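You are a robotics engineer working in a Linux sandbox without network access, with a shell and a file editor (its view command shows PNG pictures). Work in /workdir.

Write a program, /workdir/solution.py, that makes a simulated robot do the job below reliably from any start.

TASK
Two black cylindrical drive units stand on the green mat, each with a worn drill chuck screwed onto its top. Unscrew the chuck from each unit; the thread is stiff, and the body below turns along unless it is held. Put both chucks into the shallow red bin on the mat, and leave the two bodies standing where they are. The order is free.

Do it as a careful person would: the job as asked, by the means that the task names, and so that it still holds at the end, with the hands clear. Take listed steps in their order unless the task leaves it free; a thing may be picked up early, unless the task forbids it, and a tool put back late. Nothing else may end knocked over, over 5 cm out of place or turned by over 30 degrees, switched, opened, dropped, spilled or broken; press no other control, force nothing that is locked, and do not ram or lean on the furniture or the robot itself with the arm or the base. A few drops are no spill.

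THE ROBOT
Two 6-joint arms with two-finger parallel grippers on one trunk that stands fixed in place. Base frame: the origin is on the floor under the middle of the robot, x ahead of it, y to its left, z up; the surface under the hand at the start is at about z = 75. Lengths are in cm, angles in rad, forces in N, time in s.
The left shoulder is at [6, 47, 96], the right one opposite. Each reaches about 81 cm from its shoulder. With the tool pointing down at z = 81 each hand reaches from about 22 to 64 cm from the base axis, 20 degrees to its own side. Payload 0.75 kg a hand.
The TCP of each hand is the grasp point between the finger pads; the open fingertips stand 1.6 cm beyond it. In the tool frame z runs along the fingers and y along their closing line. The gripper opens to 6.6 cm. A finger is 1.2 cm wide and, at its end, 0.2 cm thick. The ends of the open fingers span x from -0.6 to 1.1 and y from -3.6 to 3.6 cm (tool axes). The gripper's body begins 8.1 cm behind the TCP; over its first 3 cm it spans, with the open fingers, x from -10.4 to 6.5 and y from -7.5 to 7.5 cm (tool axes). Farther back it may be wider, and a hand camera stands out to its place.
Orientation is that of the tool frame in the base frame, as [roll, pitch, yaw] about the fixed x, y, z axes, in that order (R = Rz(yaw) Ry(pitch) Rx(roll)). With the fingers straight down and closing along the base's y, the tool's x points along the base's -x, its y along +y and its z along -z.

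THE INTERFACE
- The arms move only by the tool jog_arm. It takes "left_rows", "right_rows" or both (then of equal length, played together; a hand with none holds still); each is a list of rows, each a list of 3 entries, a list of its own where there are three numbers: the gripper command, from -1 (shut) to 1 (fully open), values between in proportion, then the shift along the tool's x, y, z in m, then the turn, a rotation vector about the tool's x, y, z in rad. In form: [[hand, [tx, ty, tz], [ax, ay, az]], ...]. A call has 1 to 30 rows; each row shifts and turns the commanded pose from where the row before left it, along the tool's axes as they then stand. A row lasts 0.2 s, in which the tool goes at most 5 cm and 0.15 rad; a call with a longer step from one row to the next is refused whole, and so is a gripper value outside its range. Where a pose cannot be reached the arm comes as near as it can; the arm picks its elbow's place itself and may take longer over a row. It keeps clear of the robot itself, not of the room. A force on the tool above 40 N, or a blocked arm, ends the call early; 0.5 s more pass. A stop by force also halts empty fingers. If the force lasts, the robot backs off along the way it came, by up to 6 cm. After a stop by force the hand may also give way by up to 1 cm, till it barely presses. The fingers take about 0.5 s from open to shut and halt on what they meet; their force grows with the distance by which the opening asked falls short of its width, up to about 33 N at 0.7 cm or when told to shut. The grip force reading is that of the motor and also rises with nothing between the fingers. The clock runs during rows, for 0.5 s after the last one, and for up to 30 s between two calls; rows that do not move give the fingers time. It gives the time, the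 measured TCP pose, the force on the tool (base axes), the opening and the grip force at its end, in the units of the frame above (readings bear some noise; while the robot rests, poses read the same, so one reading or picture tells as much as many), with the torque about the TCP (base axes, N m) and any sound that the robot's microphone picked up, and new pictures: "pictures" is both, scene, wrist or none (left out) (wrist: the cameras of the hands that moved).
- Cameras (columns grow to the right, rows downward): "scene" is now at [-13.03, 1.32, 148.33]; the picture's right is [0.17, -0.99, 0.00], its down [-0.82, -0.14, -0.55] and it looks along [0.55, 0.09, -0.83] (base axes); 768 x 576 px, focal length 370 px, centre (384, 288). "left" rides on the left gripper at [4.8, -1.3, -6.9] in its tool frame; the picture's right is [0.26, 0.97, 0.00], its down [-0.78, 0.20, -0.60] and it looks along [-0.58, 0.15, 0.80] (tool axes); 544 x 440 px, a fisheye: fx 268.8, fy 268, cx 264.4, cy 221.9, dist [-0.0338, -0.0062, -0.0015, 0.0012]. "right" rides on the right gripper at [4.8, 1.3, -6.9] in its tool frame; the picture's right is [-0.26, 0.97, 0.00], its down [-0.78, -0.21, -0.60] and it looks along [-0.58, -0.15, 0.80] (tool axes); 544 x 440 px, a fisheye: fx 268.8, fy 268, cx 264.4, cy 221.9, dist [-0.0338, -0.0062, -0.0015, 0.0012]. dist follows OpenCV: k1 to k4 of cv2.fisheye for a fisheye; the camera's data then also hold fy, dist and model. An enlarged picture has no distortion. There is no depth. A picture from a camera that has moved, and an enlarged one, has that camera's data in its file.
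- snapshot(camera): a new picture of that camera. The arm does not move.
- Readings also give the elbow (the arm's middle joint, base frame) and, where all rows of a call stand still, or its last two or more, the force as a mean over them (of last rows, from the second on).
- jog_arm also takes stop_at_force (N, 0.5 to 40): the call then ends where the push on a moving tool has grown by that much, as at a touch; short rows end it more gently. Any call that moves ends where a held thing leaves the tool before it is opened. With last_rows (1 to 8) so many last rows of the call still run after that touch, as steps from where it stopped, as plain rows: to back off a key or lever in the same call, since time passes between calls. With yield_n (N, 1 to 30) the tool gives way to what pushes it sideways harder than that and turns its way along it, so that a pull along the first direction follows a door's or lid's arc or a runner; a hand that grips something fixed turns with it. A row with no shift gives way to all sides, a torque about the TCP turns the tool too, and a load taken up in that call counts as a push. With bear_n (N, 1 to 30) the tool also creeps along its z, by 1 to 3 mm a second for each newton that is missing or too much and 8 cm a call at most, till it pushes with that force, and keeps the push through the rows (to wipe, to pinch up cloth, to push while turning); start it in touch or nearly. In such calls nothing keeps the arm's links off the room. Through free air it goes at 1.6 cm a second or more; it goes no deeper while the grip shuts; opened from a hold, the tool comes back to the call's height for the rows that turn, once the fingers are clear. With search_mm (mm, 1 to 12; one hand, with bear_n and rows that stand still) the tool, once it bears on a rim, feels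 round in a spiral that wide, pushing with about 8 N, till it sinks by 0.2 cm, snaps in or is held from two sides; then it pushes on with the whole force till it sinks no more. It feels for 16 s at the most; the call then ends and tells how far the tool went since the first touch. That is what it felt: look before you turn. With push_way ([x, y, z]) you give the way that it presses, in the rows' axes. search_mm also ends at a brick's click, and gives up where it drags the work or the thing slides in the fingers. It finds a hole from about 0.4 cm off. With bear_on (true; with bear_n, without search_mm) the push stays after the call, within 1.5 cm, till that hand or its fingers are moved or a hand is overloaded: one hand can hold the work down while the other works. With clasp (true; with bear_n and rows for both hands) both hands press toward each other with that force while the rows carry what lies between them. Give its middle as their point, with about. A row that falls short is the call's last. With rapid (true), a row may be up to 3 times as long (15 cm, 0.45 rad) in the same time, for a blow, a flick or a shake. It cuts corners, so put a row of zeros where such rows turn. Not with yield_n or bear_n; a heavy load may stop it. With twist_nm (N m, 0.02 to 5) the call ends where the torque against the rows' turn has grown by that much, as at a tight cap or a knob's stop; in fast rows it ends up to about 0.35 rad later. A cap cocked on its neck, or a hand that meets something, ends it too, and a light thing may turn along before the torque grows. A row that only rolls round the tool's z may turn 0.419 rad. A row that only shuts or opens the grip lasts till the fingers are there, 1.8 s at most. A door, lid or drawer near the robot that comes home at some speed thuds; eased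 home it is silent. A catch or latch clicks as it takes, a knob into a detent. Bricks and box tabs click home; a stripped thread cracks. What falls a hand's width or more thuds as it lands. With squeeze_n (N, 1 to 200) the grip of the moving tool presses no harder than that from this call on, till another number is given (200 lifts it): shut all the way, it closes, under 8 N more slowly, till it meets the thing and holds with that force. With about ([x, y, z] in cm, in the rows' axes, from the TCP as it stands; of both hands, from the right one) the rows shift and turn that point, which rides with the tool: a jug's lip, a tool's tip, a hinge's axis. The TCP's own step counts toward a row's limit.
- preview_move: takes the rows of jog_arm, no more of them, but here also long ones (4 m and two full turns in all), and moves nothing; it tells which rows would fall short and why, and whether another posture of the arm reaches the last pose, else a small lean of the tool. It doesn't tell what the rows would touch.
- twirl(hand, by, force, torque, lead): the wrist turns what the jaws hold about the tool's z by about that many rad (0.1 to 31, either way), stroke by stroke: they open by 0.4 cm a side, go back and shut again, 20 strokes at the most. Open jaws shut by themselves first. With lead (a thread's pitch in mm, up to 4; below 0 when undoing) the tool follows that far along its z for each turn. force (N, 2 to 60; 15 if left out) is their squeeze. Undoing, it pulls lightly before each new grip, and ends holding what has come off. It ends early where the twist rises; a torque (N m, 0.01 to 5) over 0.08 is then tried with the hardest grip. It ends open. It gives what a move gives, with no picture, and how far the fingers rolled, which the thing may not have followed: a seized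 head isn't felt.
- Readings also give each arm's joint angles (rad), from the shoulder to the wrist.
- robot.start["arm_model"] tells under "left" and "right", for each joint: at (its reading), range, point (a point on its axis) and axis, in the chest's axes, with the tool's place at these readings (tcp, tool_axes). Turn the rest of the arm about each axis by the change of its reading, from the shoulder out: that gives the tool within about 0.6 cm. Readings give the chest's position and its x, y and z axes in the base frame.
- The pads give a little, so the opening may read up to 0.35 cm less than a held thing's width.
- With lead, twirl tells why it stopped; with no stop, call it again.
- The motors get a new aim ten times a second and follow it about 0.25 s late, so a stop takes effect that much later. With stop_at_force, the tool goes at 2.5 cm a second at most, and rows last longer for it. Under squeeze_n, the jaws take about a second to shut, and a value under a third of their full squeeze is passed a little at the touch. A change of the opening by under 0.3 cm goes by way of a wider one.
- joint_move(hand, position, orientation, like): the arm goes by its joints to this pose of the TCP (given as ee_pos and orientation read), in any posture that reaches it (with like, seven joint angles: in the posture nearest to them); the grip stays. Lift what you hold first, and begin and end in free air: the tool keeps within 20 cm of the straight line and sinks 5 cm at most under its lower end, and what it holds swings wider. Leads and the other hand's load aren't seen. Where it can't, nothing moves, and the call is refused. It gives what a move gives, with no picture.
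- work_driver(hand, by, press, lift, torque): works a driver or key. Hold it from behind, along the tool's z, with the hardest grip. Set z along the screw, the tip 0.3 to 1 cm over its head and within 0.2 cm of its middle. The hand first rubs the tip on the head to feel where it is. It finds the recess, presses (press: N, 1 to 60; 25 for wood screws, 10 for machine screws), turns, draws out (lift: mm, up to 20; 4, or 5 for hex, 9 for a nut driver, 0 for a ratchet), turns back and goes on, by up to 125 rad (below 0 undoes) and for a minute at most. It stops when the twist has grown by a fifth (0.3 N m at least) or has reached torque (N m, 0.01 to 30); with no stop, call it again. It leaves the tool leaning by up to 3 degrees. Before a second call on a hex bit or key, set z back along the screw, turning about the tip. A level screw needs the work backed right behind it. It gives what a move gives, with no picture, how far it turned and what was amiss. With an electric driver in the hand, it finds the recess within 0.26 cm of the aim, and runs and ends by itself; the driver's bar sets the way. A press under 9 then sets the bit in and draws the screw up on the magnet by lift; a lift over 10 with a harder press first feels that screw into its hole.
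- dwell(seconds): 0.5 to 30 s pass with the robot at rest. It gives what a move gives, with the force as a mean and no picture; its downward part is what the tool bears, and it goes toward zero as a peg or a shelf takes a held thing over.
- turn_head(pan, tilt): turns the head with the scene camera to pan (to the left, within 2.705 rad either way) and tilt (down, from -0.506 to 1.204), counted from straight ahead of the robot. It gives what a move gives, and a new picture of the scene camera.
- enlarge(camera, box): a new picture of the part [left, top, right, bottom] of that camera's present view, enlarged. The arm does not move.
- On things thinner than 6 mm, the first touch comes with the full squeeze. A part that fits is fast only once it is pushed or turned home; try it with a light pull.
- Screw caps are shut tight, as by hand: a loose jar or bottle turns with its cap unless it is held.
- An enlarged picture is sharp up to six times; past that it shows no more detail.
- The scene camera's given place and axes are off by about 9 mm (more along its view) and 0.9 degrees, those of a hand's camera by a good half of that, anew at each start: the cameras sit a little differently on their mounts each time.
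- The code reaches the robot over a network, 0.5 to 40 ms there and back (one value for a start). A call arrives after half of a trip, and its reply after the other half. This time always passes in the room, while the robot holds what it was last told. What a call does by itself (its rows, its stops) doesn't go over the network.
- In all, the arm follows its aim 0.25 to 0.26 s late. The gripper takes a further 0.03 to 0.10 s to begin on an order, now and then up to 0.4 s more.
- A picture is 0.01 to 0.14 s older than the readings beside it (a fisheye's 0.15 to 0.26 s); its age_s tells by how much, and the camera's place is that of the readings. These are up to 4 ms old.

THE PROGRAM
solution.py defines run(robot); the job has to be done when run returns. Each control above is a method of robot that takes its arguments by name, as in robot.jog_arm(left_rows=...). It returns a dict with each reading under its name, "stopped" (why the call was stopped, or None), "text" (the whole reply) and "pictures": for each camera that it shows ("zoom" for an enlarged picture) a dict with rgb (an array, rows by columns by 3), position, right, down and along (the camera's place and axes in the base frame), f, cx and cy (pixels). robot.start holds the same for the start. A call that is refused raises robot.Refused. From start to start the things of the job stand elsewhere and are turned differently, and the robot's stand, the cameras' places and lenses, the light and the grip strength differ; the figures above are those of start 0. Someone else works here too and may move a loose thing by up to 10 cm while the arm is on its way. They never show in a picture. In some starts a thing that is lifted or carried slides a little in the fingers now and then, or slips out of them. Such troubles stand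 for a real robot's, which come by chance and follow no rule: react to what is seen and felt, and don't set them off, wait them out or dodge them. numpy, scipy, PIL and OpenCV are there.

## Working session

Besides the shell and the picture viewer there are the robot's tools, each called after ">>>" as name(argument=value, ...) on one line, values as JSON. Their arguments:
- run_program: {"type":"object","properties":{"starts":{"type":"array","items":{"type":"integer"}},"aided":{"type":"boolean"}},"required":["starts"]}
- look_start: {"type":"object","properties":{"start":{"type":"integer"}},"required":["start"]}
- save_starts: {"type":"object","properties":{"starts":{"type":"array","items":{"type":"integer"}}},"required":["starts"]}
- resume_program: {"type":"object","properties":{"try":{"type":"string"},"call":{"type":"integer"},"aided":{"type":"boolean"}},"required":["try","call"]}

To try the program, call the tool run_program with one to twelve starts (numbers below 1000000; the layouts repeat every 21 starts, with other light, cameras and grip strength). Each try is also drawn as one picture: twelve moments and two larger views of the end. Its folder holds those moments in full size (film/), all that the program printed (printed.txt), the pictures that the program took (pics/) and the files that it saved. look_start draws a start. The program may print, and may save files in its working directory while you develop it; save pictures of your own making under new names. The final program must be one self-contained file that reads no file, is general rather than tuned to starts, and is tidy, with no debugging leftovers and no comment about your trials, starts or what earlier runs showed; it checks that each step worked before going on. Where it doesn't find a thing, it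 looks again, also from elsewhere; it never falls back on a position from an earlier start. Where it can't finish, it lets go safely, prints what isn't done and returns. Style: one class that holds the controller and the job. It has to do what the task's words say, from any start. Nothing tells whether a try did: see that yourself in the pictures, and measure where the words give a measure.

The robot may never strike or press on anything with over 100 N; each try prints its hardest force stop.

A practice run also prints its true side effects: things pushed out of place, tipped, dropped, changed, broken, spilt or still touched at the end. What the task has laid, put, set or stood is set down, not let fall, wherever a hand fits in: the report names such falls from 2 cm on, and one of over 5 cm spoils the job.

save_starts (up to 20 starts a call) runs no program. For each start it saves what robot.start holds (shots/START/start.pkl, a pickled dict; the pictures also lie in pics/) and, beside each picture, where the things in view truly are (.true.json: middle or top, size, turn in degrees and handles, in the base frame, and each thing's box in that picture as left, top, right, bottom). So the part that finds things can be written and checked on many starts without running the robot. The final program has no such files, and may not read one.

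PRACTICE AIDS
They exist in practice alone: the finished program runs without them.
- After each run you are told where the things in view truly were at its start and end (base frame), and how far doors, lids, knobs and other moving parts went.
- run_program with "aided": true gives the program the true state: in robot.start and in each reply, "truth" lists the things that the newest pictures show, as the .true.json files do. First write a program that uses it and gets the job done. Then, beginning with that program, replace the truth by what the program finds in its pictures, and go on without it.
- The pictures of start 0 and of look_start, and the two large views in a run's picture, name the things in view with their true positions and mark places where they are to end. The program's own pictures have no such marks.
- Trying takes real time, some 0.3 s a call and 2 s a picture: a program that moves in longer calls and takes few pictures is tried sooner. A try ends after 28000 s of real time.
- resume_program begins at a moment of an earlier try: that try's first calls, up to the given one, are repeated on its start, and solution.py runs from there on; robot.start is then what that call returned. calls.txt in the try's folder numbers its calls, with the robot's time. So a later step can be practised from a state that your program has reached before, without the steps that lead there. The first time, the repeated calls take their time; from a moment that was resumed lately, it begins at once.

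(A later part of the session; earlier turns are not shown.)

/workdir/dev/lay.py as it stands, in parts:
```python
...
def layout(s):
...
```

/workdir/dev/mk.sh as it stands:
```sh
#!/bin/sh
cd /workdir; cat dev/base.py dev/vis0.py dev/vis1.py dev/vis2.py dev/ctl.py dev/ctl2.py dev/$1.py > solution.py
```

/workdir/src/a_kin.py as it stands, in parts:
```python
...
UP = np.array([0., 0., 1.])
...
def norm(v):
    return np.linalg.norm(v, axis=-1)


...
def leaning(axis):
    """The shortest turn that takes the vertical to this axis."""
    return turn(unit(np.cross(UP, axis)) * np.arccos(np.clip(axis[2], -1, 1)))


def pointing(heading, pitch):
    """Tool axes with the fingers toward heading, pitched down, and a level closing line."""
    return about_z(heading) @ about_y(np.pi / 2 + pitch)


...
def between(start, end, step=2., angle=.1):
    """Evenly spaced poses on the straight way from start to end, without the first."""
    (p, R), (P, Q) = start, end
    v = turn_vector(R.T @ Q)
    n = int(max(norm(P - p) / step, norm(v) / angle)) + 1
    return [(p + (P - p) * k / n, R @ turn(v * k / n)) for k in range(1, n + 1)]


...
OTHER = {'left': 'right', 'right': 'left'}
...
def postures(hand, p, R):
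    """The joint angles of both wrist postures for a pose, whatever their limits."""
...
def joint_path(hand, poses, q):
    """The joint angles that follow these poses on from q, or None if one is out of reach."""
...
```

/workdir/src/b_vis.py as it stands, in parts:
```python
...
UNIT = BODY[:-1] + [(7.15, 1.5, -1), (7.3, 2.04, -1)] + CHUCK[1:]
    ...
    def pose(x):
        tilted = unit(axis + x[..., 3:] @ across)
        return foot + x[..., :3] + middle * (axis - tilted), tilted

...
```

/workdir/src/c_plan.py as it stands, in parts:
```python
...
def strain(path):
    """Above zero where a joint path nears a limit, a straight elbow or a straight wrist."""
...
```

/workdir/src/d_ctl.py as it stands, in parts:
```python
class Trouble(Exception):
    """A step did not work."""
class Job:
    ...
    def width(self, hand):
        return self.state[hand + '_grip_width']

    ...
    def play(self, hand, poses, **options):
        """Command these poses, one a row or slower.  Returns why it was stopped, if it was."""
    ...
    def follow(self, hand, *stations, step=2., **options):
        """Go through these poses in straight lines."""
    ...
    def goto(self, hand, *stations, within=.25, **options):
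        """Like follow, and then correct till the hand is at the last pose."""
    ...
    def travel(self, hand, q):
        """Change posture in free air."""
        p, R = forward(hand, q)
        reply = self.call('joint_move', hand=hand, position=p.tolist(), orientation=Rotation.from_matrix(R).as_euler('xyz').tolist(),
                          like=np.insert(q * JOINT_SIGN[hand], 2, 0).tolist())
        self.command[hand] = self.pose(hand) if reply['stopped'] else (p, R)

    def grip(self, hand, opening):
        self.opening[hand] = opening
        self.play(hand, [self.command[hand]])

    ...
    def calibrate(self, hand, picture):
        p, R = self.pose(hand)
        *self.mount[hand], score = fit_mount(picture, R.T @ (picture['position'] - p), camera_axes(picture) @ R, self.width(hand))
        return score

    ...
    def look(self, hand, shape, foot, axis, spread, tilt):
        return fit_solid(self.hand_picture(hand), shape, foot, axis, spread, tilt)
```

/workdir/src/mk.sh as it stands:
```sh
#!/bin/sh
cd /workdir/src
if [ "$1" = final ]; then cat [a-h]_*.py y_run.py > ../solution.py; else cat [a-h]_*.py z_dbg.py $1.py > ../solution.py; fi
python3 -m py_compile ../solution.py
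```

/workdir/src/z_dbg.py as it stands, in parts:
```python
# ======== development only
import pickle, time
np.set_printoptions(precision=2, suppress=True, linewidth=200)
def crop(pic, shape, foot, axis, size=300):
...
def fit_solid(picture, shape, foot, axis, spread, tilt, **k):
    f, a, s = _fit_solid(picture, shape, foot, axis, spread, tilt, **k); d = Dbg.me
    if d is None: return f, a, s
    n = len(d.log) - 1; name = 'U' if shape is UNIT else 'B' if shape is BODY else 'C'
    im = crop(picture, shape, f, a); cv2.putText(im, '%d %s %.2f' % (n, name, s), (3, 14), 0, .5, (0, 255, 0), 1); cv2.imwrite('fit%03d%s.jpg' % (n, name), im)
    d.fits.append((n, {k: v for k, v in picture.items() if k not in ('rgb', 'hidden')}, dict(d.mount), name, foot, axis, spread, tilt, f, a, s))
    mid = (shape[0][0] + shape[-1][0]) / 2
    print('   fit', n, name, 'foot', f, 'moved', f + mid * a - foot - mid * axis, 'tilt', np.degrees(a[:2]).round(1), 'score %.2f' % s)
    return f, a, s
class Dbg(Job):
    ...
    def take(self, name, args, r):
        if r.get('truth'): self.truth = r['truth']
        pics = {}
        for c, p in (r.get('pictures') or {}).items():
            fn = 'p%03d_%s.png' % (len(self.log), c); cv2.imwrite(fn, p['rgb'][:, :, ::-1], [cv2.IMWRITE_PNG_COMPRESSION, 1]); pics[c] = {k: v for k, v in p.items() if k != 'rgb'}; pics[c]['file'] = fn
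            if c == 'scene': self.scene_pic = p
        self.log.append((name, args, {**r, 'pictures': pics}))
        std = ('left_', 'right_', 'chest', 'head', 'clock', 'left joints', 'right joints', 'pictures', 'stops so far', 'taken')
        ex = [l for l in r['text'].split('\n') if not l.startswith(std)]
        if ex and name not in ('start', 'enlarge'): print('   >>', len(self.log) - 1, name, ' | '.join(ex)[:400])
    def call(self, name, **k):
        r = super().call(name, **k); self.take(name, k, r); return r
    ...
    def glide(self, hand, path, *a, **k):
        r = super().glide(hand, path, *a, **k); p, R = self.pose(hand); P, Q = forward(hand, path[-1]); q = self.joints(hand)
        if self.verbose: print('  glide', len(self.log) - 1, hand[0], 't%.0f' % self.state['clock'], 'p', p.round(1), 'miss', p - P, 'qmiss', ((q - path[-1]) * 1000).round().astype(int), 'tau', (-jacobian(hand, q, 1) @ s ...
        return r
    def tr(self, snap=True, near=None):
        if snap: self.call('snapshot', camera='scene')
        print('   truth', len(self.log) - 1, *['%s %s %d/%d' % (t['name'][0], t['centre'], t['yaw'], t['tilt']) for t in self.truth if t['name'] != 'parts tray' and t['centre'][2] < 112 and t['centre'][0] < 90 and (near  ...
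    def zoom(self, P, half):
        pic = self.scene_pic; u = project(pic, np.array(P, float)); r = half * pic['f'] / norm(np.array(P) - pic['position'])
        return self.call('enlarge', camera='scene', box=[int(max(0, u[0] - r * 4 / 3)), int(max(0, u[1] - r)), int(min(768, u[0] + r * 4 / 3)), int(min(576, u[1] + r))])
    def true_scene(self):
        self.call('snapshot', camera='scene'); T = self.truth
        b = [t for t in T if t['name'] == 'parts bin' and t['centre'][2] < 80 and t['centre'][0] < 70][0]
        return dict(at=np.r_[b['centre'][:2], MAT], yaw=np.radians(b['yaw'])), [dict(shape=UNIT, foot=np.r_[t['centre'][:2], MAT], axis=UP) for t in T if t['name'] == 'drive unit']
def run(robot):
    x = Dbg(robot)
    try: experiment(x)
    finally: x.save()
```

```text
  glide 35 r t60 p [ 58.2 -26.3  79.9] miss [-0.23 -0.01 -0.41] qmiss [  0   3   9 -19 -10  12] tau [-0.5 -1.9 -1.1] q [ 0.66  1.75 -1.58  0.34  1.93] w 4.48
  glide 36 r t62 p [ 58.8 -26.   79.4] miss [0.45 0.32 0.75] qmiss [  4  -6 -12   2   7  -6] tau [ 0.1 -1.9 -0.1] q [ 0.69  1.73 -1.66  0.36  2.01] w 4.48
  glide 37 r t63 p [ 58.8 -25.9  79.4] miss [-0.07  0.02 -0.13] qmiss [  0   0  -2  21  -7 -12] tau [ 0.6 -0.2  0.4] q [ 0.69  1.73 -1.64  0.35  2.  ] w 4.48
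   truth 38 d [56.6, -5.5, 78.6] -114/0 k [56.6, -5.5, 85.5] -114/0 p [37.9, -15.0, 77.3] -64/0 d [59.1, -27.3, 78.6] 78/0 k [59.1, -27.3, 85.5] 78/0
  glide 40 r t66 p [ 51.2 -26.5  88. ] miss [ 0.05 -0.2   0.32] qmiss [-4 -9  4  0 -2  1] tau [-0.   0.9 -1.2] q [ 0.33  2.01 -1.37  0.42  1.78] w 6.59
   truth 41 d [56.6, -5.5, 78.6] -114/0 k [56.6, -5.5, 85.5] -114/0 p [37.9, -15.0, 77.3] -64/0 d [59.1, -27.3, 78.6] 78/0 k [59.1, -27.3, 85.5] 78/0

start 14: the program ran to its end; ended at 70 s after 42 calls; force stops 0; side effects: none; picture: runs/018_start14/film.png
truly, at the start (base frame, cm): drive unit middle [59.1, 8.9, 78.6], turned 154.0 degrees; keyless chuck middle [59.1, 8.9, 85.5], turned 154.0 degrees; parts bin middle [38.1, -0.9, 77.3], turned -87.0 degrees; drive unit middle [61.5, -19.9, 78.6], turned -151.0 degrees; keyless chuck middle [61.5, -19.9, 85.5], turned -151.0 degrees
truly, at the end (base frame, cm): drive unit middle [59.1, 8.9, 78.6], turned 154.0 degrees; keyless chuck middle [59.1, 8.9, 85.5], turned 154.0 degrees; parts bin middle [38.1, -0.9, 77.3], turned -87.0 degrees; drive unit middle [61.6, -19.9, 78.6], turned -152.0 degrees; keyless chuck middle [61.6, -19.9, 85.5], turned -152.0 degrees
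 77.3] -87/0 d [58.2, -22.0, 78.6] -152/0 k [58.2, -22.0, 85.5] -152/0
  glide 22 r t30 p [ 59.1 -22.   87.4] miss [ 0.07 -0.07  0.37] qmiss [ 2 -6 -1 -9  7  7] tau [-0.3 -1.8 -0.8] q [ 0.55  1.65 -1.12  0.36  1.42] w 4.21
   truth 23 d [59.1, 8.9, 78.6] 154/0 k [59.1, 8.9, 85.5] 154/0 p [38.1, -0.9, 77.3] -87/0 d [58.2, -21.9, 87.0] -152/1 k [58.1, -21.9, 93.9] -152/1
  glide 24 r t32 p [ 59.  -21.9  87.4] miss [-0.08 -0.03 -0.08] qmiss [  0   0   0  19  -1 -22] tau [-0.2 -2.9 -1.9] q [ 0.55  1.65 -1.1   0.36  1.39] w 4.21
   truth 26 d [59.1, 8.9, 78.6] 154/0 k [59.1, 8.9, 85.5] 154/0 p [38.1, -0.9, 77.3] -87/0 d [58.2, -21.9, 87.0] -152/0 k [58.1, -21.9, 93.9] -152/0
  glide 27 r t40 p [ 58.8 -22.   87.2] miss [-0.25 -0.05 -0.29] qmiss [  2   0  11 -14  -1  11] tau [-0.5 -2.  -2.3] q [ 0.55  1.66 -1.13  0.36  1.43] w 4.21
   truth 29 d [59.1, 8.9, 78.6] 154/0 k [59.1, 8.9, 85.5] 154/0 p [38.1, -0.9, 77.3] -87/0 d [58.0, -22.0, 86.8] -152/0 k [58.0, -21.9, 93.7] -152/0
  glide 30 r t47 p [ 59.2 -21.7  87.8] miss [0.09 0.2  0.27] qmiss [ 3  0 -7 -8  4  9] tau [-0.6 -3.  -0. ] q [ 0.55  1.64 -1.13  0.36  1.42] w 4.21
   truth 32 d [59.1, 8.9, 78.6] 154/0 k [59.1, 8.9, 85.5] 154/0 p [38.1, -0.9, 77.3] -87/0 d [58.2, -21.7, 87.2] -152/1 k [58.1, -21.7, 94.1] -152/1
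  glide 33 r t55 p [ 58.7 -21.6  87.1] miss [-0.39  0.28 -0.37] qmiss [  5   0  11   4 -10  -7] tau [-0.1 -1.8 -2.6] q [ 0.55  1.66 -1.12  0.35  1.41] w 4.21
   truth 35 d [59.1, 8.9, 78.6] 154/0 k [59.1, 8.9, 85.5] 154/0 p [38.1, -0.9, 77.3] -87/0 d [57.9, -21.7, 86.8] -152/0 k [57.9, -21.7, 93.7] -152/0
  glide 36 r t63 p [ 62.4 -20.5  80.2] miss [ 0.01 -0.29 -0.35] qmiss [-2  6 -1 10  5 -9] tau [ 0.2 -1.5 -1.5] q [ 0.79  1.46 -1.22  0.34  1.52] w 4.21
  glide 37 r t64 p [ 62.6 -20.   79.6] miss [0.23 0.23 0.55] qmiss [  2  -5  -4 -19  -1  21] tau [-0.6 -2.4  0.1] q [ 0.82  1.46 -1.33  0.32  1.64] w 4.21
  glide 38 r t66 p [ 62.4 -19.9  79.4] miss [-0.14  0.08 -0.14] qmiss [ 2  0  1 16  0 -9] tau [ 0.3 -0.1  0.2] q [ 0.82  1.46 -1.31  0.32  1.63] w 4.21
   truth 39 d [59.1, 8.9, 78.6] 154/0 k [59.1, 8.9, 85.5] 154/0 p [38.1, -0.9, 77.3] -87/0 d [61.5, -19.9, 78.9] -152/1 k [61.5, -20.0, 85.8] -152/1
  glide 41 r t70 p [ 54.7 -20.8  87.7] miss [-0.37  0.28 -0.18] qmiss [ 9  1  5 -5  4  4] tau [-0.2 -0.3 -1.1] q [ 0.47  1.78 -1.23  0.39  1.57] w 6.62
   truth 42 d [59.1, 8.9, 78.6] 154/0 k [59.1, 8.9, 85.5] 154/0 p [38.1, -0.9, 77.3] -87/0 d [61.6, -19.9, 78.6] -152/0 k [61.6, -19.9, 85.5] -152/0
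```

```bash
cd /workdir && for s in 3 4 5 6 7 8 9 10 11 12 13 14; do echo "== $s: widths $(grep -o 'w [0-9.]*$' runs/018_start$s/printed.txt | cut -c3- | uniq | tr '\n' ' ')"; grep -h '^plan\|^off' runs/018_start$s/printed.txt | tr '\n' ' '; echo; grep -h 'fit ' runs/018_start$s/printed.txt | sed 's/.*moved//' | tr '\n' '|'; echo; grep -h '>>' runs/018_start$s/printed.txt | grep -v 'joint_move\|dwell\|turn_head' | cut -c1-200 | head -3; done; ls runs/018_start3
```

```text
== 3: widths 6.59 4.34 4.31 3.48 3.46 3.45 6.6 
plan left [55.5 18.  75. ] alpha -20.0 clear 5.108772847808719 drag 0.0 off [-0.38  0.17  0.52] 
 [ 0.3  -0.33  0.15] tilt [-1.1  3.9] score 0.50| [ 0.53 -0.04  0.28] tilt [-1.3  4.1] score 0.45| [ 0.06  0.14 -0.07] tilt [-0.6  2.9] score 0.44| [ 0.57 -0.4  -0.2 ] tilt [1.5 3.8] score 0.20|
== 4: widths 6.62 4.21 4.18 4.22 4.18 6.6 
plan left [49.4  5.8 75. ] alpha 29.999999999999996 clear 2.3400839661031676 drag 1.8414572015086936 off [ 0.08 -0.08  0.04] 
 [ 0.91  0.68 -0.63] tilt [-2.8 -1.3] score 0.50| [ 0.17 -0.   -0.  ] tilt [-2.5 -1.5] score 0.43| [-0.08 -0.05  0.08] tilt [-0.5 -2.2] score 0.35| [-0.04 -0.07 -0.07] tilt [ 0.2 -2. ] score 0.32|
== 5: widths 6.59 4.36 4.35 6.55 
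plan left [50.8  1.  75. ] alpha -20.0 clear 12.557126436095828 drag 6.210902501054977 off [-0.    0.27  0.14] 
 [-0.57 -0.72 -0.64] tilt [-3.6  0.2] score 0.51| [-0.08 -0.36  0.11] tilt [-3.4 -1.1] score 0.54| [ 0.03 -0.21  0.34] tilt [-3.5 -1.2] score 0.46| [ 0.09 -0.03 -0.03] tilt [-2.9 -2.1] score 0.27|
== 6: widths 6.62 4.27 4.29 6.6 
plan left [52.   9.8 75. ] alpha -20.0 clear 6.054149696071141 drag 1.1594455687339735 off [-0.02 -0.06  0.09] 
 [0.63 0.27 0.59] tilt [-3.9  3. ] score 0.51| [ 0.12  0.18 -0.39] tilt [-3.1  2. ] score 0.46| [-0.14 -0.11  0.03] tilt [-2.4  2.5] score 0.36| [-0.07 -0.21 -0.19] tilt [-1.5  2.2] score 0.23|
== 7: widths 6.58 4.29 4.2 6.6 
plan left [41.  17.3 75. ] alpha -20.0 clear 8.08334213957139 drag 0.0 off [-0.31 -0.36  0.5 ] 
 [0.93 0.09 0.62] tilt [0.5 5.6] score 0.42| [0.46 0.26 0.08] tilt [0.2 6.1] score 0.36| [ 0.33  0.23 -0.02] tilt [1.3 5.1] score 0.36| [ 0.11 -0.84  0.04] tilt [2.  3.3] score 0.25|
== 8: widths 6.58 4.41 4.38 4.39 6.56 
plan left [53.7 12.  75. ] alpha -40.0 clear 2.4064781355931726 drag 1.163248727567337 off [-1.07 -0.12  0.63] 
 [ 0.04 -0.03 -0.76] tilt [-1.3  0.9] score 0.50| [-0.09 -0.08  0.02] tilt [-1.   0.3] score 0.45| [-0.28 -0.23  0.02] tilt [-0.5 -0.8] score 0.40| [ 0.16 -1.1   0.21] tilt [-0.8 -1.4] score 0.28|
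== 9: widths 6.61 3.93 6.59 
plan left [60.2 25.1 75. ] alpha -20.0 clear 3.988247484279574 drag 0.4572493365878422 off [ 0.3  -0.25  0.45] 
 [ 1.55 -1.94 -0.87] tilt [-1.2  3.1] score 0.50| [0.55 0.12 0.34] tilt [-0.4  2.3] score 0.47| [-0.02  0.13 -0.06] tilt [-0.1  0.2] score 0.30| [ 0.37 -0.02 -0.03] tilt [ 2.8 -0.9] score 0.27|
== 10: widths 6.6 4.13 4.07 4.06 6.57 
plan right [ 50.  -18.6  75. ] alpha -20.0 clear 2.3744465709344396 drag 0.0 off [ 0.29  0.1  -0.13] 
 [ 0.29  0.35 -0.36] tilt [-2.7 -2.6] score 0.48| [ 0.03 -0.28 -0.26] tilt [-1.7 -2.4] score 0.43| [ 0.06 -0.17  0.03] tilt [-0.5 -2. ] score 0.35| [-0.13 -0.08 -0.06] tilt [ 1.7 -2.5] score 0.28|
== 11: widths 6.59 4.37 4.35 6.59 
plan right [61.  -8.8 75. ] alpha 20.0 clear 4.528398876564773 drag 8.964468190227432 off [0.09 0.57 0.17] 
 [ 0.41  0.59 -0.41] tilt [ 1.6 -0.8] score 0.46| [-0.06 -0.21  0.24] tilt [ 1.5 -1.1] score 0.51| [ 0.1  -0.09  0.03] tilt [ 0.9 -0.7] score 0.39| [0.03 0.15 0.07] tilt [2.  1.5] score 0.18|
== 12: widths 6.61 4.41 4.22 6.59 
plan right [ 58.4 -13.1  75. ] alpha -20.0 clear 10.65117141074837 drag 4.40969475970853 off [ 0.   -0.22  0.04] 
 [-0.55  0.16 -0.33] tilt [-1.2 -2.4] score 0.46| [ 0.1  -0.35 -0.12] tilt [ 0.1 -1.6] score 0.45| [ 0.25 -0.16  0.26] tilt [ 0.8 -1.6] score 0.42| [ 0.11 -0.16 -0.05] tilt [ 2.1 -1.7] score 0.26|
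== 13: widths 6.61 4.48 6.59 
plan right [ 58.7 -27.7  75. ] alpha -20.0 clear 3.6367847704627896 drag 0.0 off [-0.12 -0.03 -0.23] 
 [-0.39  1.54  0.52] tilt [-5.  -0.4] score 0.44| [-0.11  0.22 -0.5 ] tilt [-3.1  0. ] score 0.40| [-0.05 -0.23 -0.04] tilt [-1.9 -0.1] score 0.40| [-0.09 -0.15 -0.05] tilt [-0.2 -0.8] score 0.36|
== 14: widths 6.59 4.21 6.62 
plan right [ 61.5 -19.9  75. ] alpha -20.0 clear 6.656122285472173 drag 3.7629338681380373 off [ 0.23  0.27 -0.1 ] 
 [-0.   -0.06  0.01] tilt [-3.6 -1.2] score 0.45| [ 0.42 -0.04 -0.15] tilt [-2.1 -0.7] score 0.34| [ 0.1  -0.23  0.09] tilt [-2.2 -1.1] score 0.33| [-0.17  0.06 -0.11] tilt [-1.6 -0.6] score 0.24|
calls.txt
film
film.png
fit007U.jpg
fit009U.jpg
fit011U.jpg
fit013U.jpg
fits.pkl
log.pkl
p000_left.png
p000_right.png
p000_scene.png
p003_scene.png
p004_scene.png
p007_left.png
p009_left.png
p011_left.png
p013_left.png
p015_scene.png
p016_zoom.png
p018_scene.png
p021_scene.png
p024_scene.png
p027_scene.png
p030_scene.png
p037_scene.png
p040_scene.png
pics
printed.txt
solution.py
```

```bash
cd /workdir && cat dev/m.py; python3 dev/m.py 4 300 1 runs/018_start3/fit*.jpg runs/018_start8/fit*.jpg runs/018_start9/fit*.jpg runs/018_start10/fit*.jpg
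```

```text
import sys,cv2,numpy as np,glob
# montage: out cols height gamma files...
cols,H,g=int(sys.argv[1]),int(sys.argv[2]),float(sys.argv[3])
ims=[]
for f in sys.argv[4:]:
    im=cv2.imread(f); im=(255*(im/255.)**g).astype(np.uint8); W=H*4//3
    k=min(H/im.shape[0],W/im.shape[1]); im=cv2.resize(im,None,fx=k,fy=k,interpolation=cv2.INTER_AREA)
    c=np.zeros((H,W,3),np.uint8); c[:im.shape[0],:im.shape[1]]=im[:H,:W]
    cv2.putText(c,'/'.join(f.split('/')[1:])[-28:],(4,14),0,.45,(0,255,255),1); ims.append(c)
while len(ims)%cols: ims.append(0*ims[0])
cv2.imwrite('pics/g.png',np.vstack([np.hstack(ims[i:i+cols]) for i in range(0,len(ims),cols)]))
```

View /workdir/pics/g.png

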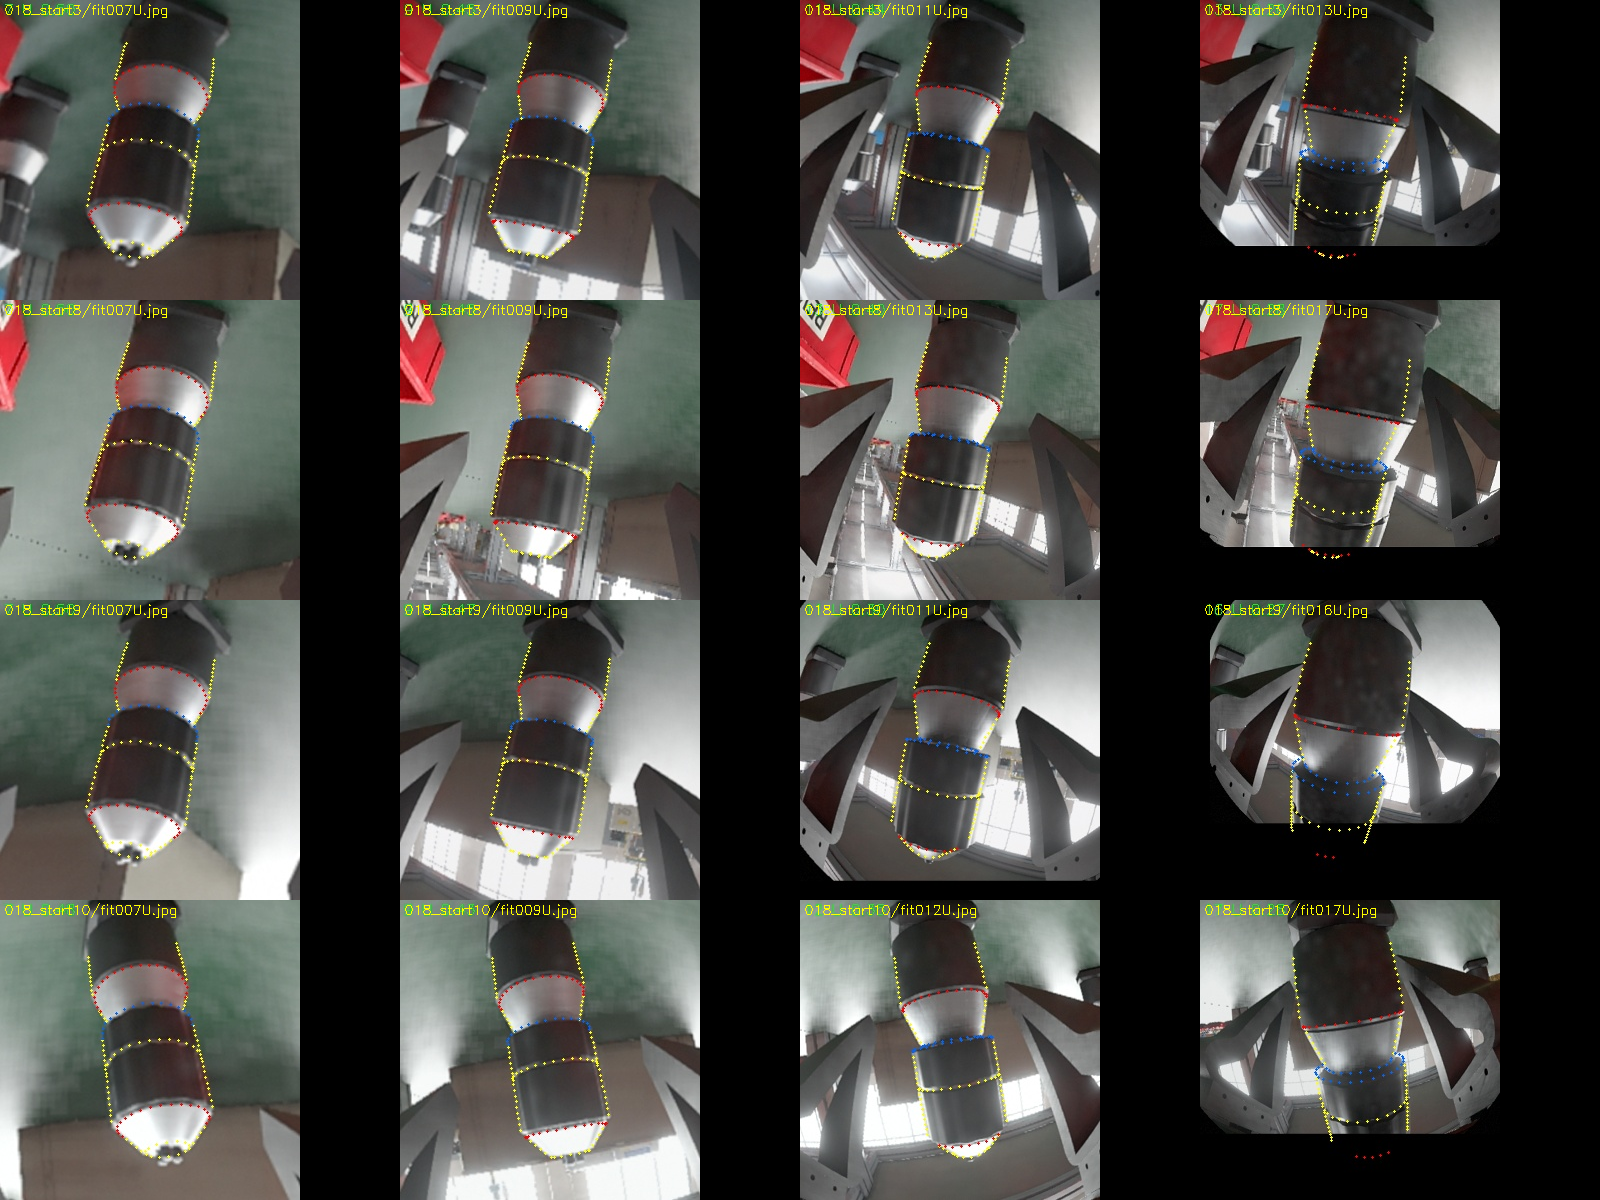

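```bash
cd /workdir && python3 dev/m.py 3 420 0.7 runs/018_start{3,4,7,10,11,13}/p0*_zoom.png; cat dev/lay.py
```

```text
import json,glob,numpy as np
def layout(s):
    T={}
    for f in glob.glob(f'/workdir/shots/{s}/pics/*.true.json'):
        d=json.load(open(f))
        for t in (d if isinstance(d,list) else d.get('things',d)): T[(t['name'],tuple(t['centre']))]=t
    U=[np.array(k[1][:2]+(75.,)) for k in T if k[0]=='drive unit']
    B=[t for k,t in T.items() if k[0]=='parts bin' and k[1][2]<80 and k[1][0]<60][0]
    return U,B
```

View /workdir/pics/g.png

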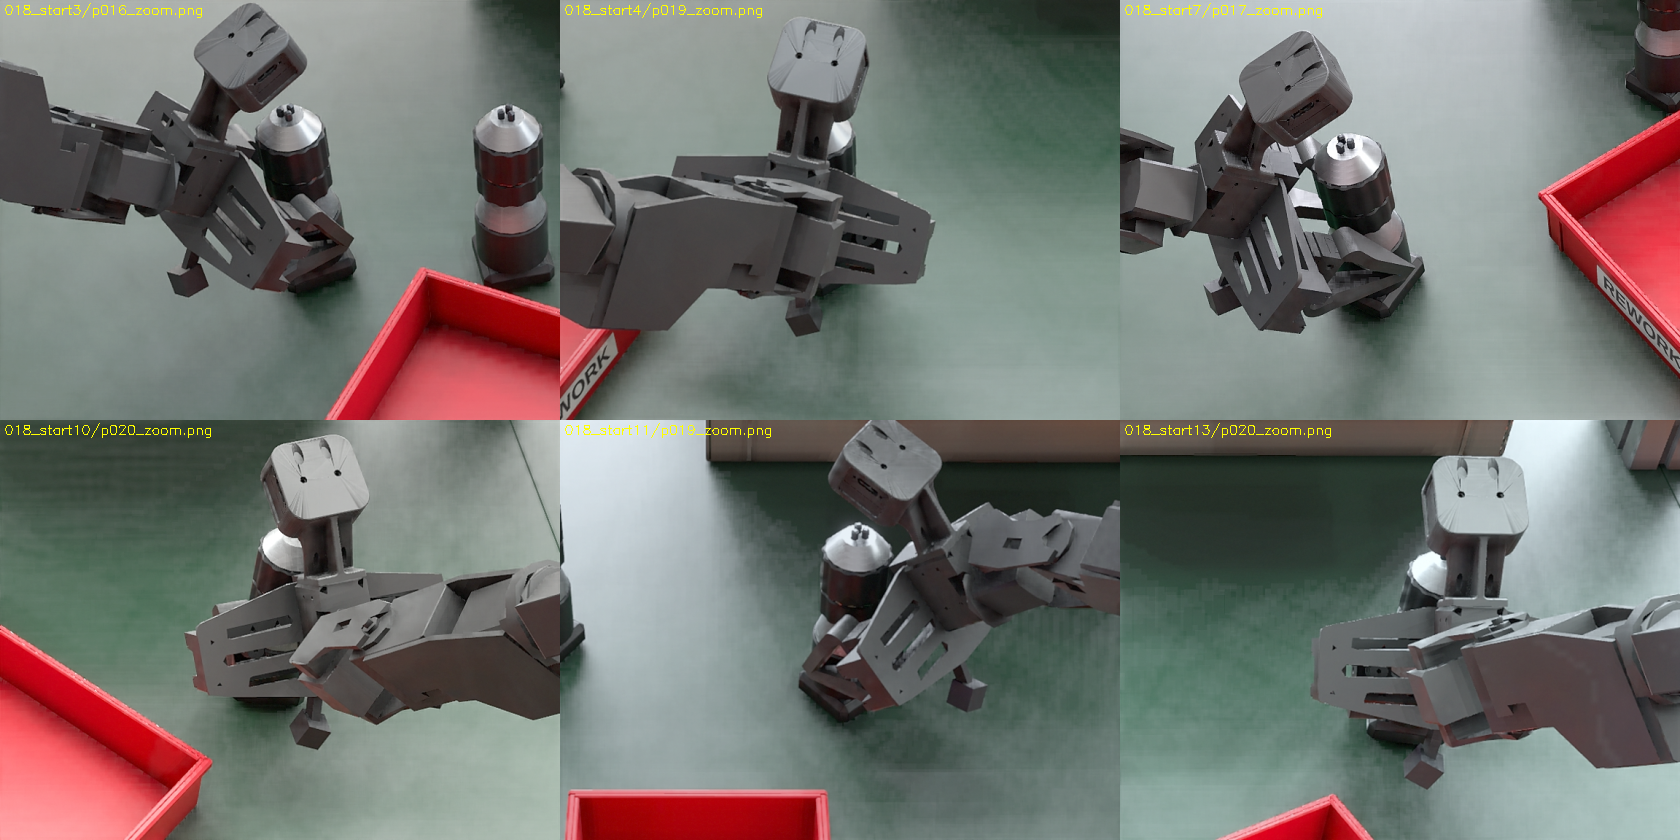

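```bash
cd /workdir && cat > dev/t_side.py <<'E'
import sys; sys.path.insert(0,'/workdir/dev')
exec(open('/workdir/src/a_kin.py').read())
from scipy.spatial import cKDTree
def block(x,y,z,s=.8): return np.stack(np.meshgrid(*(np.linspace(a,b,int(abs(b-a)/s)+2) for a,b in (x,y,z))),-1).reshape(-1,3)
def hand(w):
    P=[block((-3.2,3.2),(-3,3),(-11,-7.2)),block((-2.3,2.3),(-7.5,7.5),(-9.6,-7.2)),block((3,6.5),(-2.4,2.4),(-8.4,-6.5)),
       block((-7,-3),(-1.3,1.3),(-12,-9.4)),block((-11,-6.5),(-2.3,2.3),(-13.3,-9)),block((-3,3),(-3.5,3.5),(-22,-10),1.2)]
    for s in (1,-1):
        for z in np.arange(1.6,-7.3,-.8):
            t=min(1,(1.6-z)/6.5); P.append(block((-.1-2.6*t,.9+2.2*t),(s*(w/2+.5*t),s*(w/2+.25+2.9*t)),(z,z)))
    return np.vstack(P)
H,T=hand(4.3),hand(6.6)
for ph in (20,30,38,45):
    tree=cKDTree(H@pointing(0,np.radians(ph)).T+[0,0,3.9]); out=[]
    for pt in (0,10,20,30,40,45):
        c=[tree.query(T@pointing(np.radians(a),np.radians(pt)).T+[0,0,10.6])[0].min() for a in range(40,181,5)]
        ok=lambda m: next((40+5*i for i in range(len(c)) if min(c[i:i+10])>=m),None)
        out.append(f'{pt}: {ok(.8)}/{ok(1.5)}')
    print('holder pitch',ph,'min separation (clear .8/1.5) by turner pitch |',' | '.join(out))
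# reach: for spot (x,y), the largest outward heading for each pitch with bend>=.65
for x,y in ((50,0),(54,0),(56,0),(58,0),(60,0)):
    row=[]
    for pitch,h in ((20,3.9),(30,3.9),(45,3.9),(0,10.6),(15,10.6),(30,10.6),(45,10.6)):
        ok=[a for a in range(-30,140,2) if (lambda s: s and s[0][2]>.85)(postures('right',np.array([x,y,75+h]),pointing(np.radians(a),np.radians(pitch))))]
        row.append(f'{pitch}/{h}: {ok[0] if ok else None}..{ok[-1] if ok else None}')
    print((x,y),' | '.join(row))
E
python3 dev/t_side.py; python3 - <<'E'
import sys; sys.path.insert(0,'/workdir/dev')
from lay import *
for s in range(21):
    U,B=layout(s); print(s,[tuple(u[:2].round(0).astype(int).tolist()) for u in U],np.round(B['centre'][:2]).astype(int).tolist(),int(B['yaw'])%180)
E
```

```text
holder pitch 20 min separation (clear .8/1.5) by turner pitch | 0: 130/145 | 10: 120/145 | 20: 105/155 | 30: 100/155 | 40: 110/150 | 45: 110/150
holder pitch 30 min separation (clear .8/1.5) by turner pitch | 0: 150/180 | 10: 155/180 | 20: 160/180 | 30: 160/175 | 40: 155/175 | 45: 155/175
holder pitch 38 min separation (clear .8/1.5) by turner pitch | 0: 180/None | 10: 180/None | 20: 180/None | 30: 175/None | 40: 175/None | 45: 175/None
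holder pitch 45 min separation (clear .8/1.5) by turner pitch | 0: None/None | 10: None/None | 20: None/None | 30: None/None | 40: None/None | 45: None/None
(50, 0) 20/3.9: -10..104 | 30/3.9: -10..104 | 45/3.9: -6..100 | 0/10.6: -10..104 | 15/10.6: -12..106 | 30/10.6: -10..104 | 45/10.6: -6..100
(54, 0) 20/3.9: -2..92 | 30/3.9: -2..90 | 45/3.9: 4..84 | 0/10.6: -4..94 | 15/10.6: -6..94 | 30/10.6: -4..92 | 45/10.6: 4..84
(56, 0) 20/3.9: 0..86 | 30/3.9: 2..84 | 45/3.9: 12..76 | 0/10.6: -2..88 | 15/10.6: -2..88 | 30/10.6: 0..86 | 45/10.6: 12..74
(58, 0) 20/3.9: 6..78 | 30/3.9: 8..76 | 45/3.9: 20..64 | 0/10.6: 2..82 | 15/10.6: 2..82 | 30/10.6: 6..78 | 45/10.6: 22..64
(60, 0) 20/3.9: 10..72 | 30/3.9: 14..68 | 45/3.9: None..None | 0/10.6: 6..76 | 15/10.6: 6..76 | 30/10.6: 12..70 | 45/10.6: None..None
0 [(60, 5), (60, -4)] [40, 8] 49
1 [(52, -17), (61, -6)] [34, 4] 86
2 [(55, 15), (56, -6)] [41, 13] 85
3 [(56, 18), (56, 5)] [41, 3] 69
4 [(66, 29), (49, 6)] [40, 26] 155
5 [(51, 1), (69, -23)] [40, -24] 127
6 [(59, 1), (52, 10)] [37, -6] 0
7 [(41, 17), (58, -1)] [41, -5] 37
8 [(66, 20), (54, 12)] [37, 12] 107
9 [(60, 25), (57, 8)] [39, 14] 75
10 [(63, 6), (50, -19)] [42, -1] 49
11 [(65, 11), (61, -9)] [39, 0] 0
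12 [(67, 22), (58, -13)] [38, 10] 127
13 [(57, -6), (59, -28)] [38, -15] 116
14 [(59, 9), (62, -20)] [38, -1] 93
15 [(51, 11), (54, -7)] [38, -11] 82
16 [(59, 5), (64, -16)] [42, 10] 142
17 [(61, 28), (57, 1)] [38, 25] 122
18 [(60, 9), (54, -25)] [37, -1] 56
19 [(62, 10), (60, -4)] [37, -16] 93
20 [(57, 18), (50, -1)] [42, 17] 75
```

```bash
cd /workdir && cat > dev/t_side2.py <<'E'
exec(open('/workdir/dev/t_side.py').read().split('H,T=')[0])
H,T=hand(4.3),hand(6.0)
seps=list(range(0,181,15))
for ph,hh in ((20,4.1),(25,3.8),(30,3.4)):
    tree=cKDTree(H@pointing(0,np.radians(ph)).T+[0,0,hh]); print('holder',ph,hh,'cam h %.1f'%(H@pointing(0,np.radians(ph)).T+[0,0,hh])[:,2].min(),' sep',seps)
    for pt,ht in ((10,11),(20,11),(30,11.1),(45,11.3),(60,11.5),(70,11.6),(80,11.6),(90,11.6)):
        print('   turner',pt,' '.join('%4.1f'%tree.query(T@pointing(np.radians(a),np.radians(pt)).T+[0,0,ht])[0].min() for a in seps))
E
python3 dev/t_side2.py
```

```text
holder 20 4.1 cam h 0.2  sep [0, 15, 30, 45, 60, 75, 90, 105, 120, 135, 150, 165, 180]
   turner 10  0.1  0.0  0.0  0.1  0.1  0.1  0.2  0.6  1.2  1.7  1.8  2.1  2.7
   turner 20  0.1  0.0  0.1  0.1  0.1  0.2  0.6  1.2  1.5  1.6  1.7  2.1  2.6
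   turner 30  0.0  0.0  0.0  0.0  0.1  0.2  0.4  1.3  1.7  1.7  1.8  2.2  2.7
   turner 45  0.1  0.0  0.1  0.1  0.1  0.1  0.1  0.5  1.7  1.7  2.0  2.5  3.0
   turner 60  0.1  0.1  0.1  0.1  0.1  0.1  0.1  0.3  0.6  1.9  2.3  2.7  3.2
   turner 70  0.0  0.1  0.0  0.1  0.1  0.1  0.1  0.1  0.1  1.0  2.1  2.9  3.4
   turner 80  0.1  0.1  0.1  0.2  0.1  0.1  0.2  0.1  0.1  0.1  1.2  2.3  3.2
   turner 90  0.3  0.1  0.2  0.2  0.1  0.1  0.1  0.1  0.1  0.2  0.4  1.3  1.6
holder 25 3.8 cam h 0.7  sep [0, 15, 30, 45, 60, 75, 90, 105, 120, 135, 150, 165, 180]
   turner 10  0.0  0.0  0.0  0.1  0.0  0.0  0.1  0.5  1.0  1.5  1.7  1.9  2.4
   turner 20  0.1  0.0  0.0  0.1  0.1  0.1  0.1  0.9  1.3  1.5  1.5  1.8  2.4
   turner 30  0.1  0.0  0.1  0.0  0.1  0.2  0.3  0.7  1.5  1.6  1.5  2.0  2.6
   turner 45  0.0  0.0  0.0  0.0  0.0  0.1  0.1  0.3  1.1  1.6  1.7  2.3  2.8
   turner 60  0.0  0.1  0.1  0.0  0.1  0.1  0.0  0.2  0.3  1.1  2.1  2.5  3.0
   turner 70  0.1  0.0  0.1  0.1  0.1  0.0  0.1  0.1  0.2  0.3  1.2  2.0  3.0
   turner 80  0.1  0.1  0.1  0.1  0.0  0.1  0.1  0.0  0.1  0.2  0.3  1.2  2.2
   turner 90  0.1  0.1  0.1  0.1  0.1  0.0  0.1  0.1  0.1  0.1  0.1  0.5  1.2
holder 30 3.4 cam h 1.0  sep [0, 15, 30, 45, 60, 75, 90, 105, 120, 135, 150, 165, 180]
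   turner 10  0.0  0.0  0.1  0.1  0.1  0.1  0.1  0.3  0.9  1.4  1.5  1.8  2.2
   turner 20  0.0  0.1  0.0  0.0  0.1  0.1  0.1  0.6  1.2  1.3  1.4  1.7  2.2
   turner 30  0.1  0.1  0.0  0.1  0.0  0.1  0.2  0.3  1.1  1.5  1.5  1.8  2.4
   turner 45  0.0  0.0  0.1  0.1  0.1  0.1  0.1  0.1  0.6  1.5  1.6  2.1  2.7
   turner 60  0.0  0.1  0.1  0.1  0.1  0.1  0.1  0.1  0.2  0.4  1.1  1.9  2.7
   turner 70  0.0  0.1  0.0  0.1  0.1  0.0  0.1  0.1  0.1  0.1  0.4  1.1  1.9
   turner 80  0.1  0.1  0.0  0.0  0.1  0.1  0.1  0.1  0.1  0.1  0.2  0.6  1.4
   turner 90  0.1  0.0  0.1  0.1  0.1  0.0  0.1  0.1  0.1  0.1  0.2  0.4  0.7
```

```bash
cd /workdir && python3 - <<'E'
s=open('src/z_dbg.py').read()
s=s.replace("import pickle, time\n","import pickle, time, builtins, traceback\n_log = None\ndef say(*a):\n    builtins.print(*a); note(*a)\ndef note(*a):\n    global _log\n    if _log is None: _log = open('log.txt', 'w')\n    builtins.print(*a, file=_log, flush=True)\n")
s=s.replace("    print('   fit'","    note('   fit'").replace(": print('   >>'",": note('   >>'").replace("verbose: print(","verbose: note(").replace("        print('   truth'","        note('   truth'")
s=s.replace("    try: experiment(x)\n","    try: experiment(x)\n    except Exception: note(traceback.format_exc()); say(traceback.format_exc()[-500:])\n")
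open('src/z_dbg.py','w').write(s)
E
cat > src/x2.py <<'E'
def park(x,h):
    x.travel(h,np.array([.1*(1 if h=='right' else -1),-.35,1.7,0,1.5,0]))
def grasp_pose(f,a,az,pitch,h,back=0,up=0):
    R=leaning(a)@pointing(az,pitch); return f+(h+up)*a-back*R[:,2]-.3*R[:,0],R
def approach(x,hand,f,az,pitch,h,extra=()):
    a=UP; st=[grasp_pose(f,a,az,pitch,h,12,4),grasp_pose(f,a,az,pitch,h,5),grasp_pose(f,a,az,pitch,h)]+[grasp_pose(f,a,z,pitch,h) for z in extra]
    best=None
    for q in postures(hand,*st[0]):
        path=joint_path(hand,[z for u,v in zip(st,st[1:]) for z in between(u,v,3)],q); s=strain(path); note('strain',s,q)
        s=max(s,0)*10+np.abs(path[:,3]).max()
        if best is None or s<best[0]: best=s,q
    x.travel(hand,best[1]); x.call('dwell',seconds=.5)
    f,a,s=x.look(hand,UNIT,f,a,2.5,.06)
    for back,up,sp in ((9,1.5,.9),(4.5,.3,.6)):
        x.goto(hand,grasp_pose(f,a,az,pitch,h,back,up),within=.5); f,a,s=x.look(hand,UNIT,f,a,sp,.025)
        if s<.15: raise Trouble('lost')
    x.goto(hand,grasp_pose(f,a,az,pitch,h),step=1)
    return x.look(hand,UNIT,f,a,.4,.02)[:2]
def experiment(x):
    for h in OTHER: note('cal',x.calibrate(h,x.robot.start['pictures'][h]))
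    for h in OTHER: park(x,h)
    x.call('turn_head',pan=0.,tilt=.8)
    tray,things=x.true_scene(); t=min(things,key=lambda t:norm(t['foot'][:2]-[50,0])); rad=np.radians
    H,T='right','left'
    approach(x,H,t['foot'],rad(80),rad(23),4.); x.grip(H,-1); x.tr(near=t['foot'])
    a0,a1,pt,ht=rad(-92),rad(-47),rad(15),10.8
    f,a=approach(x,T,t['foot'],a0,pt,ht,[a1]); x.zoom(t['foot']+7*UP,15)
    for k in range(40):
        x.opening[T]=-1; x.play(T,[x.command[T]]); w=x.width(T)
        arc=[grasp_pose(f,a,z,pt,ht) for z in np.linspace(a0,a1,10)]
        p0=x.pose(H)[0]
        x.follow(T,*arc[1:]); note('  holder moved',x.pose(H)[0]-p0,'w',w,x.width(T),x.width(H))
        if k<2: x.tr(near=t['foot']); x.zoom(t['foot']+7*UP,15)
        p,R=x.pose(T); p0=x.pose(H)[0]
        x.follow(T,(p+1.5*a,R),load=1.5,step=.5); rise=x.pose(T)[0][2]-p[2]; note('  PULL',k,'rise %.2f holder %.2f'%(rise,x.pose(H)[0][2]-p0[2]))
        x.call('snapshot',camera=H); x.tr(False,near=t['foot'])
        c=[u['centre'][2] for u in x.truth if u['name']!='parts bin' and norm(np.array(u['centre'][:2])-t['foot'][:2])<5]
        if len(c)==2 and max(c)-min(c)>7.7:
            say('off after',k+1); x.zoom(t['foot']+7*UP,10); x.call('snapshot',camera=T)
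            x.follow(T,(p+4*a,R),step=.5); x.tr(); x.zoom(t['foot']+7*UP,10); x.call('snapshot',camera=T); x.call('snapshot',camera=H)
            x.follow(T,(p+8*a-8*R[:,2],R)); x.tr(); x.zoom(t['foot']+7*UP,10); x.call('snapshot',camera=T); x.call('snapshot',camera=H)
            return
        x.follow(T,(p,R),load=0,step=.5); x.grip(T,1)
        x.follow(T,*arc[::-1][1:]); f,a,s=x.look(T,UNIT,f,a,.4,.02); x.tr(False,near=t['foot'])
        x.goto(T,grasp_pose(f,a,a0,pt,ht),within=.4)
    say('not off')
E
src/mk.sh x2
```

```text
(no output)
```

>>> run_program(starts=[5], aided=true)

```text
start 5: the program ran to its end; ended at 203 s after 151 calls; force stops 0; side effects: drive is still touched; drive/cap is still touched; picture: runs/019_start5/film.png
truly, at the start (base frame, cm): drive unit middle [50.8, 1.0, 78.6], turned 44.0 degrees; keyless chuck middle [50.8, 1.0, 85.5], turned 44.0 degrees; parts bin middle [40.1, -23.6, 77.3], turned -53.0 degrees; drive unit middle [69.4, -23.4, 78.6], turned -26.0 degrees; keyless chuck middle [69.4, -23.4, 85.5], turned -26.0 degrees
truly, at the end (base frame, cm): drive unit middle [51.3, 0.5, 78.6], turned 42.0 degrees; keyless chuck middle [45.1, 6.3, 95.1], turned 175.0 degrees; parts bin middle [40.1, -23.6, 77.3], turned -53.0 degrees; drive unit middle [69.4, -23.4, 78.6], turned -26.0 degrees; keyless chuck middle [69.4, -23.4, 85.5], turned -26.0 degrees
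off after 11
```

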